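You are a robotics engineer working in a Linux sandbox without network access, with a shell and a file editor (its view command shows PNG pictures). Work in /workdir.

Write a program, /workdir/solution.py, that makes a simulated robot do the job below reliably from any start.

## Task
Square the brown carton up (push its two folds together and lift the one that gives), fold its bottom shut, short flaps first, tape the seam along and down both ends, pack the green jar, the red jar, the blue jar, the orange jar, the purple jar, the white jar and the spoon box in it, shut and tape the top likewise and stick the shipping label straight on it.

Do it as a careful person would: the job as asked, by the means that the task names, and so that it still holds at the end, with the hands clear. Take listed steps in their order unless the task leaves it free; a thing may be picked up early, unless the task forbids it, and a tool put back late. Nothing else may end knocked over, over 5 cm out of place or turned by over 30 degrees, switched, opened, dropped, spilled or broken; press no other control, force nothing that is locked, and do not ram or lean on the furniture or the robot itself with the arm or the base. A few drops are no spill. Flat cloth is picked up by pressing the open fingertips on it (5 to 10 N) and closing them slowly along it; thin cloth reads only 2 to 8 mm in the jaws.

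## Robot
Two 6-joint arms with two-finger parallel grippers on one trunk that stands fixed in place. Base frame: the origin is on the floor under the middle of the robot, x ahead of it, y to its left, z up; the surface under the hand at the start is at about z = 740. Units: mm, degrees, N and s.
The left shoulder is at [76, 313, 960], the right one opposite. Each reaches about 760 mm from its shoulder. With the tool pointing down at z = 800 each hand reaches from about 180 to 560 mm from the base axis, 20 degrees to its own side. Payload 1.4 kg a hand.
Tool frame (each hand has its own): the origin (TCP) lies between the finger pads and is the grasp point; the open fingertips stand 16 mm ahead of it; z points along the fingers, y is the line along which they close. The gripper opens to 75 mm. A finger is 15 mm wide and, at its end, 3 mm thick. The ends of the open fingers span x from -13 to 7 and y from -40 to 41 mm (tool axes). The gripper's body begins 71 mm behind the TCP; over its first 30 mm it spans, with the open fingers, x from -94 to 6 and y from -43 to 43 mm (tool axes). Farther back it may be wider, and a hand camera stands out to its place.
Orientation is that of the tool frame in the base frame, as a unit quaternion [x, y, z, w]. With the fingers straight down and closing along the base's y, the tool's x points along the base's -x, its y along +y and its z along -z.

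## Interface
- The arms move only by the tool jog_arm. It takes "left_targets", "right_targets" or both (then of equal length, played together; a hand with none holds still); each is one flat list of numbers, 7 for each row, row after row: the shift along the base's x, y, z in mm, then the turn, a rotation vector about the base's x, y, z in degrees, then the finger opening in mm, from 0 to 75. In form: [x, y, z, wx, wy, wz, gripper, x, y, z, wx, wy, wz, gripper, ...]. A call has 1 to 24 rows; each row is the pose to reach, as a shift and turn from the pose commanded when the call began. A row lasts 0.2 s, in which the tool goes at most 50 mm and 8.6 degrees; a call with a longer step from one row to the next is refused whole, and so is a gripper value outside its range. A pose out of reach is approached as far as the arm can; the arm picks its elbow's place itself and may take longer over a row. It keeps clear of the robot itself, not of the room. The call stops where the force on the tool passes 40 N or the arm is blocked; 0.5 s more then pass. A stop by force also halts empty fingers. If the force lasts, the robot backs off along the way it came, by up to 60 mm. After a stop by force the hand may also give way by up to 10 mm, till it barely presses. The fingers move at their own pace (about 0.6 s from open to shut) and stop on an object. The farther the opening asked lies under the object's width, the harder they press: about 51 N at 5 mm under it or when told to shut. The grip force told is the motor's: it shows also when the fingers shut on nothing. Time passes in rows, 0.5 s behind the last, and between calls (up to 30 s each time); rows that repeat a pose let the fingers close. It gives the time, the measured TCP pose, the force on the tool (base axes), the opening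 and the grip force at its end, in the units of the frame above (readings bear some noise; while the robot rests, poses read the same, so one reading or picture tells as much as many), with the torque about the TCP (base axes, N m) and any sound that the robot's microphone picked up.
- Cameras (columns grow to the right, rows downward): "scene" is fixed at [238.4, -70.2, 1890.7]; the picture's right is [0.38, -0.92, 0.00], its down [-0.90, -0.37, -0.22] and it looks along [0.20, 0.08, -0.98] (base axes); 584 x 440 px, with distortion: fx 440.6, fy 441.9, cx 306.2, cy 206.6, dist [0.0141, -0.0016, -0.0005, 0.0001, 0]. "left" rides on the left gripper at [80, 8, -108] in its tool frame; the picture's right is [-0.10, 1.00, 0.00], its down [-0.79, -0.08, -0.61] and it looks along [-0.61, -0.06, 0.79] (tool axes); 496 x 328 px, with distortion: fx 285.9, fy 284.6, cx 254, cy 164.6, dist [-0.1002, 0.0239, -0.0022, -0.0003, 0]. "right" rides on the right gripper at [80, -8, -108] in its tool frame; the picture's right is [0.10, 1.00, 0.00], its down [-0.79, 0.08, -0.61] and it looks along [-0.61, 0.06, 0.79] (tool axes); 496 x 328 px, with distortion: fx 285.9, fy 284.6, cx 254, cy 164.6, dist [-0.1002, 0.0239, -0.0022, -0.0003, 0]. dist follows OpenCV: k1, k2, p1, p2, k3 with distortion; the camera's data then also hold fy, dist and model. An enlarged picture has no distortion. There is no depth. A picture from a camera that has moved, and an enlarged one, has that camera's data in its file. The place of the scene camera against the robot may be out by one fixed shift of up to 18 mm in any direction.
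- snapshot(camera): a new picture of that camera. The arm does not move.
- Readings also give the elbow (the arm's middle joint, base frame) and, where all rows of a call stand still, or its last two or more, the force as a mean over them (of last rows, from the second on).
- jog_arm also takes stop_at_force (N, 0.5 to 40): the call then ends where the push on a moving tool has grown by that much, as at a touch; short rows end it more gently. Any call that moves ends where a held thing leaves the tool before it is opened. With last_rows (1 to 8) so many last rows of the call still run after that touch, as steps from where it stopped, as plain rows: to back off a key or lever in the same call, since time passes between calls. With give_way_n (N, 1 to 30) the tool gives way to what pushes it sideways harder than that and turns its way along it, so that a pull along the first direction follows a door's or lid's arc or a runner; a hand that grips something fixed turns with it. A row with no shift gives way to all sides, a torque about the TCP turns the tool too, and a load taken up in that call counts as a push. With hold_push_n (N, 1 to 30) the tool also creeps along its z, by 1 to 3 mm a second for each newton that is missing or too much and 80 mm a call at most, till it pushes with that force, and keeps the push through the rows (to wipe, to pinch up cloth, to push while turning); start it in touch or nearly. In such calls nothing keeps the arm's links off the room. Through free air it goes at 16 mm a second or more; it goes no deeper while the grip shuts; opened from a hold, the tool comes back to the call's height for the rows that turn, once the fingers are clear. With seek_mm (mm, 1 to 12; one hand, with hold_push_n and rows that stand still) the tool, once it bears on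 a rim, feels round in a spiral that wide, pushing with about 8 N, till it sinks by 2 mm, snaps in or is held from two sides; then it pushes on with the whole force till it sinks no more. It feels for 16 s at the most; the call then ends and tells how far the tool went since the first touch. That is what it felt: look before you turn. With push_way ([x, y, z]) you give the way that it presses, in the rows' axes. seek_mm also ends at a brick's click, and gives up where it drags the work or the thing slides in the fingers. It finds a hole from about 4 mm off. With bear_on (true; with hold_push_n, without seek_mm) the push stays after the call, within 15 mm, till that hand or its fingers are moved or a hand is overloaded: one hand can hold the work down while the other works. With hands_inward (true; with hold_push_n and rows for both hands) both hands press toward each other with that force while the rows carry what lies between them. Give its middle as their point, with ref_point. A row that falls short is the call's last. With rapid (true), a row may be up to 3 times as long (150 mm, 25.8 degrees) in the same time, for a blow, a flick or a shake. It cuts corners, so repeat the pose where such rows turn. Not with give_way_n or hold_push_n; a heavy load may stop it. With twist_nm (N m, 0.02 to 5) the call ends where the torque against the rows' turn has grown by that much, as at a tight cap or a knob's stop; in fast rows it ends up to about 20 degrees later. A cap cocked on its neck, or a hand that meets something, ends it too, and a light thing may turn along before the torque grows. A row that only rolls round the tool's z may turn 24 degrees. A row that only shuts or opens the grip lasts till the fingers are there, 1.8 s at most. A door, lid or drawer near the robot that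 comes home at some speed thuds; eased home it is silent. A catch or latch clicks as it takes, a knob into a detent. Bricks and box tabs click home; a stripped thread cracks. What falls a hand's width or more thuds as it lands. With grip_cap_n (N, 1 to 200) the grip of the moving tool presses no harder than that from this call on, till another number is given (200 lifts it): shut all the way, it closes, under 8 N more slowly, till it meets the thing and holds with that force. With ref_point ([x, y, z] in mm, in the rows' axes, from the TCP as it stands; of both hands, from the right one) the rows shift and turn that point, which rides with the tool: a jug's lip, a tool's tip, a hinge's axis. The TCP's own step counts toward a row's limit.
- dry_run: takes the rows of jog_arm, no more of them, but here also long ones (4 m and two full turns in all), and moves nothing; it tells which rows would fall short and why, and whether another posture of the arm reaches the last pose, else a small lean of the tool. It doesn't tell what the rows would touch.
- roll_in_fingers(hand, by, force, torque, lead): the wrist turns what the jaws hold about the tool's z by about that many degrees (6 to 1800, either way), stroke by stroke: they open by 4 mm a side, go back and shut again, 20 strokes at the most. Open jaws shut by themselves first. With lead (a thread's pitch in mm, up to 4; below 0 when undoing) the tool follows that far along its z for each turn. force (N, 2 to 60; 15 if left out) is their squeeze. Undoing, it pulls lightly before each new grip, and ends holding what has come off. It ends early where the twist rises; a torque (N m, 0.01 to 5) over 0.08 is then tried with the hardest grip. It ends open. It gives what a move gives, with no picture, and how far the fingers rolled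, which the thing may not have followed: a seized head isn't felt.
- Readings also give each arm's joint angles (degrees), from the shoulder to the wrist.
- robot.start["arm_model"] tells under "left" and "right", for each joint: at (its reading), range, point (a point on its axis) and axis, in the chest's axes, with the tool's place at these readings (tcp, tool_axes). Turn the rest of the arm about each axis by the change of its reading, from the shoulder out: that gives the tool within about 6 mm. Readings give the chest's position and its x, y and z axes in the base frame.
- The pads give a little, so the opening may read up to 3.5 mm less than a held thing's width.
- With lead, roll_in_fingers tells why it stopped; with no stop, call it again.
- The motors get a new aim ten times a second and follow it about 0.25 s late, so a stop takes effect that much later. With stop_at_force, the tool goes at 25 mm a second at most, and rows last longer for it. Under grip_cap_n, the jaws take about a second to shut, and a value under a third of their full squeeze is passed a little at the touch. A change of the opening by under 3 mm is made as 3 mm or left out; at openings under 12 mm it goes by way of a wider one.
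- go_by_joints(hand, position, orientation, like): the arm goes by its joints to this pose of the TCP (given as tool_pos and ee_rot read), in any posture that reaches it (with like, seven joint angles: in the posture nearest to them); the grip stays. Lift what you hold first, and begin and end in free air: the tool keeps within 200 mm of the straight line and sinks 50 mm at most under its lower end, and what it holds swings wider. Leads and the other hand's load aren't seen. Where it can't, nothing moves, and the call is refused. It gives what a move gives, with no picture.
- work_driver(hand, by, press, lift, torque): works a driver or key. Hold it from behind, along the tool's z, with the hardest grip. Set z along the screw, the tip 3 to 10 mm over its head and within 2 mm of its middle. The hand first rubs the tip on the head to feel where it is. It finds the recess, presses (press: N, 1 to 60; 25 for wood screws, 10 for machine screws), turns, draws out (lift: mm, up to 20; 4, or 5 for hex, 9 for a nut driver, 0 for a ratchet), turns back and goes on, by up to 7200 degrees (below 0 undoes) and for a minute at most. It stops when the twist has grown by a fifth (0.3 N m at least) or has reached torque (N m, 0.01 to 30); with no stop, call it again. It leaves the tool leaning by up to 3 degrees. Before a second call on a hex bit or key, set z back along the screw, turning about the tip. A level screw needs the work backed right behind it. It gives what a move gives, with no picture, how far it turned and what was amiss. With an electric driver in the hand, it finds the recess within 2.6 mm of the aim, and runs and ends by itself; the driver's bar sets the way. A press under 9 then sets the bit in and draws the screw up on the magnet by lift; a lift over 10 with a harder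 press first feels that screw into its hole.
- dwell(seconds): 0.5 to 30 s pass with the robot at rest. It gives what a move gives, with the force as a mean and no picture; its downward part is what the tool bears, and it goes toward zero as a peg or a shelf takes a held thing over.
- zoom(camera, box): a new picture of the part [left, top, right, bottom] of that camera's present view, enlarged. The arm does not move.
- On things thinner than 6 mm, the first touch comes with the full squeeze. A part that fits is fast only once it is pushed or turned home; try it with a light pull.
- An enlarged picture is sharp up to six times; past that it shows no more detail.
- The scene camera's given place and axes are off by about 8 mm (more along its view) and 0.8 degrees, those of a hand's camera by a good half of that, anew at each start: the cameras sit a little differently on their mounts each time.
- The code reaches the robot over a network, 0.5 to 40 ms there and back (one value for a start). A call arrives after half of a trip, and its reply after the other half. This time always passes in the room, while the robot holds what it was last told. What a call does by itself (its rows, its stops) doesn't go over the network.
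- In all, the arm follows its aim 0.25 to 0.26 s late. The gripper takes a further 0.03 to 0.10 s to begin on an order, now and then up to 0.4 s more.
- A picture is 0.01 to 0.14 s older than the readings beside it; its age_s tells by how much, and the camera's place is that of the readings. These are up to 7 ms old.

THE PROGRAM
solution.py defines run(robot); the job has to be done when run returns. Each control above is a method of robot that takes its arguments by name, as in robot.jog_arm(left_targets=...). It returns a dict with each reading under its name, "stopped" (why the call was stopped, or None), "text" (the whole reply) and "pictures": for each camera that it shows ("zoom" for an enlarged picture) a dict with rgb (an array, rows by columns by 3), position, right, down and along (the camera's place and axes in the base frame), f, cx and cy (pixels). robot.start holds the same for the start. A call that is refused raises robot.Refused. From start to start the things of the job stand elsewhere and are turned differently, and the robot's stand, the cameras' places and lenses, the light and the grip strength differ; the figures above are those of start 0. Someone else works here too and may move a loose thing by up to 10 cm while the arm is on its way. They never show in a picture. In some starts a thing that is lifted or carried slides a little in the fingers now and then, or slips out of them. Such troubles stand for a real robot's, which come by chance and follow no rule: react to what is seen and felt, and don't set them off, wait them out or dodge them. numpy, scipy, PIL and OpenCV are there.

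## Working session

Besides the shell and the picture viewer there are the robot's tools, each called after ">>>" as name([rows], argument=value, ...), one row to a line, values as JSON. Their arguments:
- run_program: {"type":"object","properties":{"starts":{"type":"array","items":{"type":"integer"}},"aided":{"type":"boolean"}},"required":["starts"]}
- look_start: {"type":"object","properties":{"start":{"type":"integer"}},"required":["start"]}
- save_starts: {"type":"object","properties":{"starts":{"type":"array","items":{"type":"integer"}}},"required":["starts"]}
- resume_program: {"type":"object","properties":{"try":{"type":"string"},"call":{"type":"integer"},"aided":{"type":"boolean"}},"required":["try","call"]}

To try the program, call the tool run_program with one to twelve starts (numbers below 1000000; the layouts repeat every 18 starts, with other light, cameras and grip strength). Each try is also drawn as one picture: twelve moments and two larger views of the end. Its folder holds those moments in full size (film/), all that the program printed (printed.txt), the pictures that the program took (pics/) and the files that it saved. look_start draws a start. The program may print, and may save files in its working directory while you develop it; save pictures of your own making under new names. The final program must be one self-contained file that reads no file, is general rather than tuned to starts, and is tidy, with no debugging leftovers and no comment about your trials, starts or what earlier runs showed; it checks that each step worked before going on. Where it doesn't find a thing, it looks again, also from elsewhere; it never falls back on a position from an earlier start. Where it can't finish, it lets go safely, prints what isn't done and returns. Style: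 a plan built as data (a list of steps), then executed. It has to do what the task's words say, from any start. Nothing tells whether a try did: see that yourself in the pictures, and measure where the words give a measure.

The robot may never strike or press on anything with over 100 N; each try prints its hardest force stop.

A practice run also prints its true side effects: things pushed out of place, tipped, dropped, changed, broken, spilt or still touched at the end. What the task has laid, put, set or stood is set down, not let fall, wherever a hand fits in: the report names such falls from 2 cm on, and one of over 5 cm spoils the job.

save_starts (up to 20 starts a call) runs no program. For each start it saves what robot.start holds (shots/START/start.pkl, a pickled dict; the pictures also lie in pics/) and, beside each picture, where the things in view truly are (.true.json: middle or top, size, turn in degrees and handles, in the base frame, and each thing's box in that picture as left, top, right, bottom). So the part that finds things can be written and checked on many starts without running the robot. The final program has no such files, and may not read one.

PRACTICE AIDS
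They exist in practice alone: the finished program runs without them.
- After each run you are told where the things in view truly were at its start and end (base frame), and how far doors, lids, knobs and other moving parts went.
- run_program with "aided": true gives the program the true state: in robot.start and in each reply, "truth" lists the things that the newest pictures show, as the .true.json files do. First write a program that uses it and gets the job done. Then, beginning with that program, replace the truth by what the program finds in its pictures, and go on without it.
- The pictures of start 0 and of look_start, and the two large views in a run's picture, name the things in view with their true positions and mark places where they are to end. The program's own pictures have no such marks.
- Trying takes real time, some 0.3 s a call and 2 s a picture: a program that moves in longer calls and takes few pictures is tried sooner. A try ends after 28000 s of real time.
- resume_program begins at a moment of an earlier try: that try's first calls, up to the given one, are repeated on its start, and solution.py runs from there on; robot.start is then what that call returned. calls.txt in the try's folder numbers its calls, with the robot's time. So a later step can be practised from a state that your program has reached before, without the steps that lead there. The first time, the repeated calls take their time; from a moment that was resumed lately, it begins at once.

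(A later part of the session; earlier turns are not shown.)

View /workdir/pics/m.png

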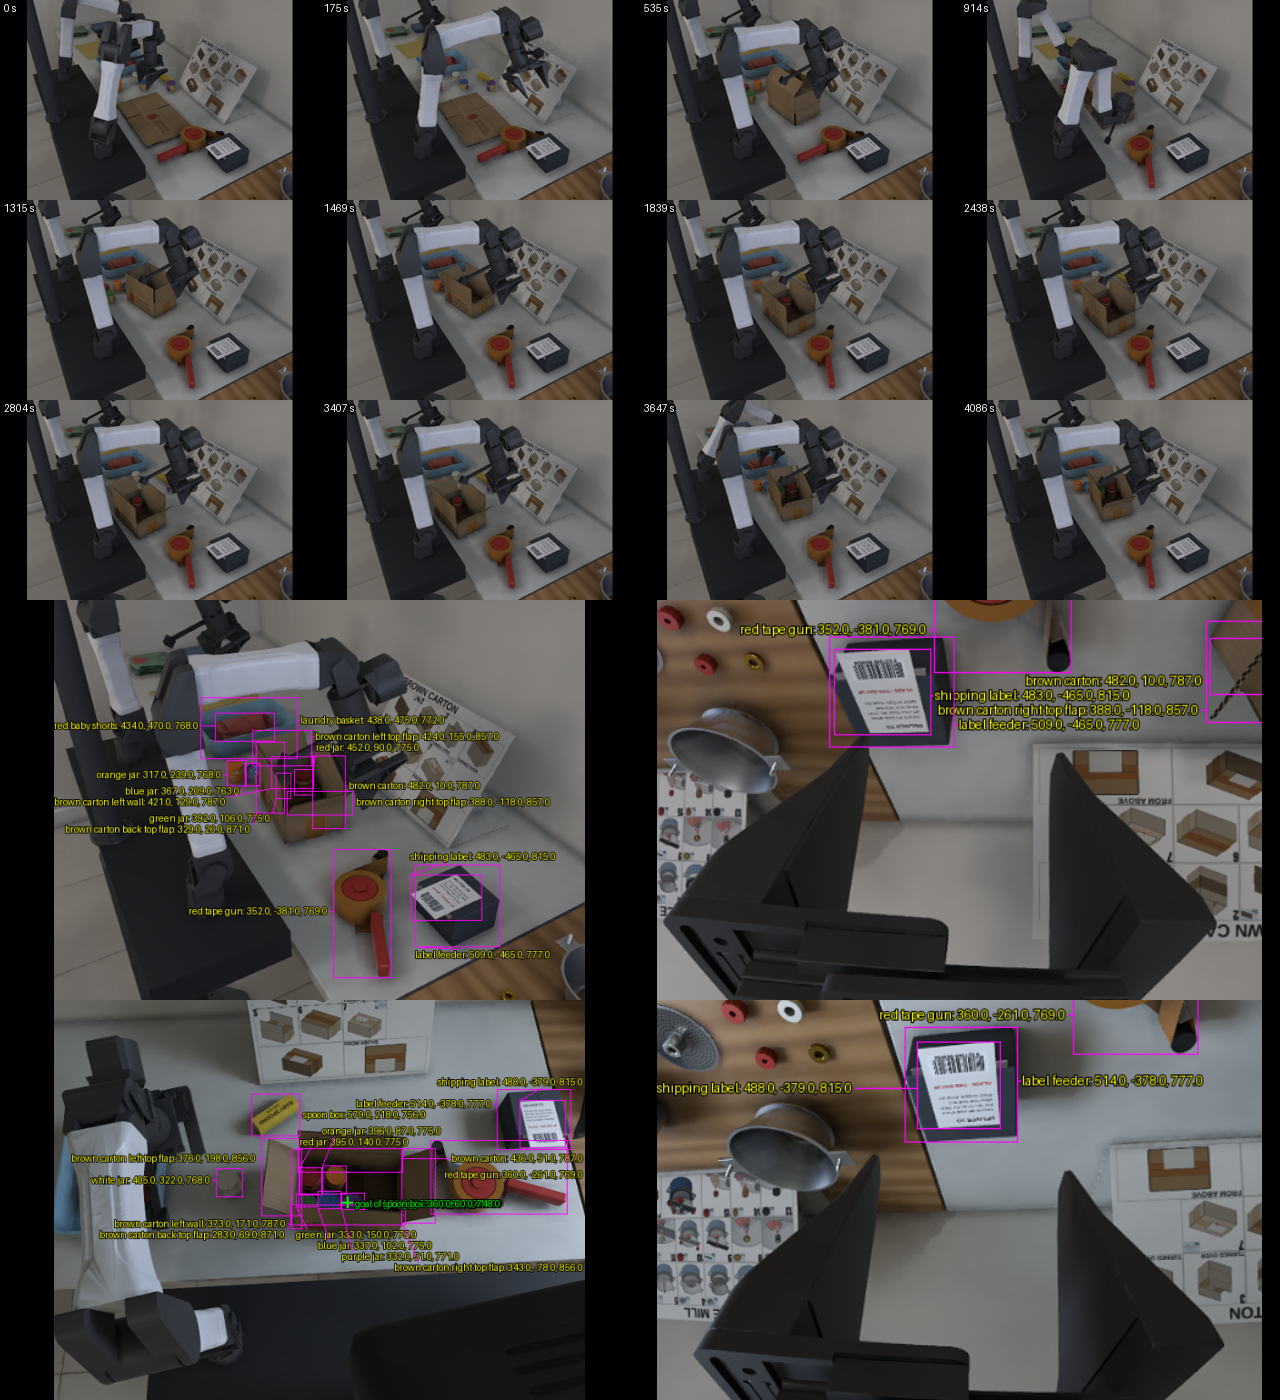

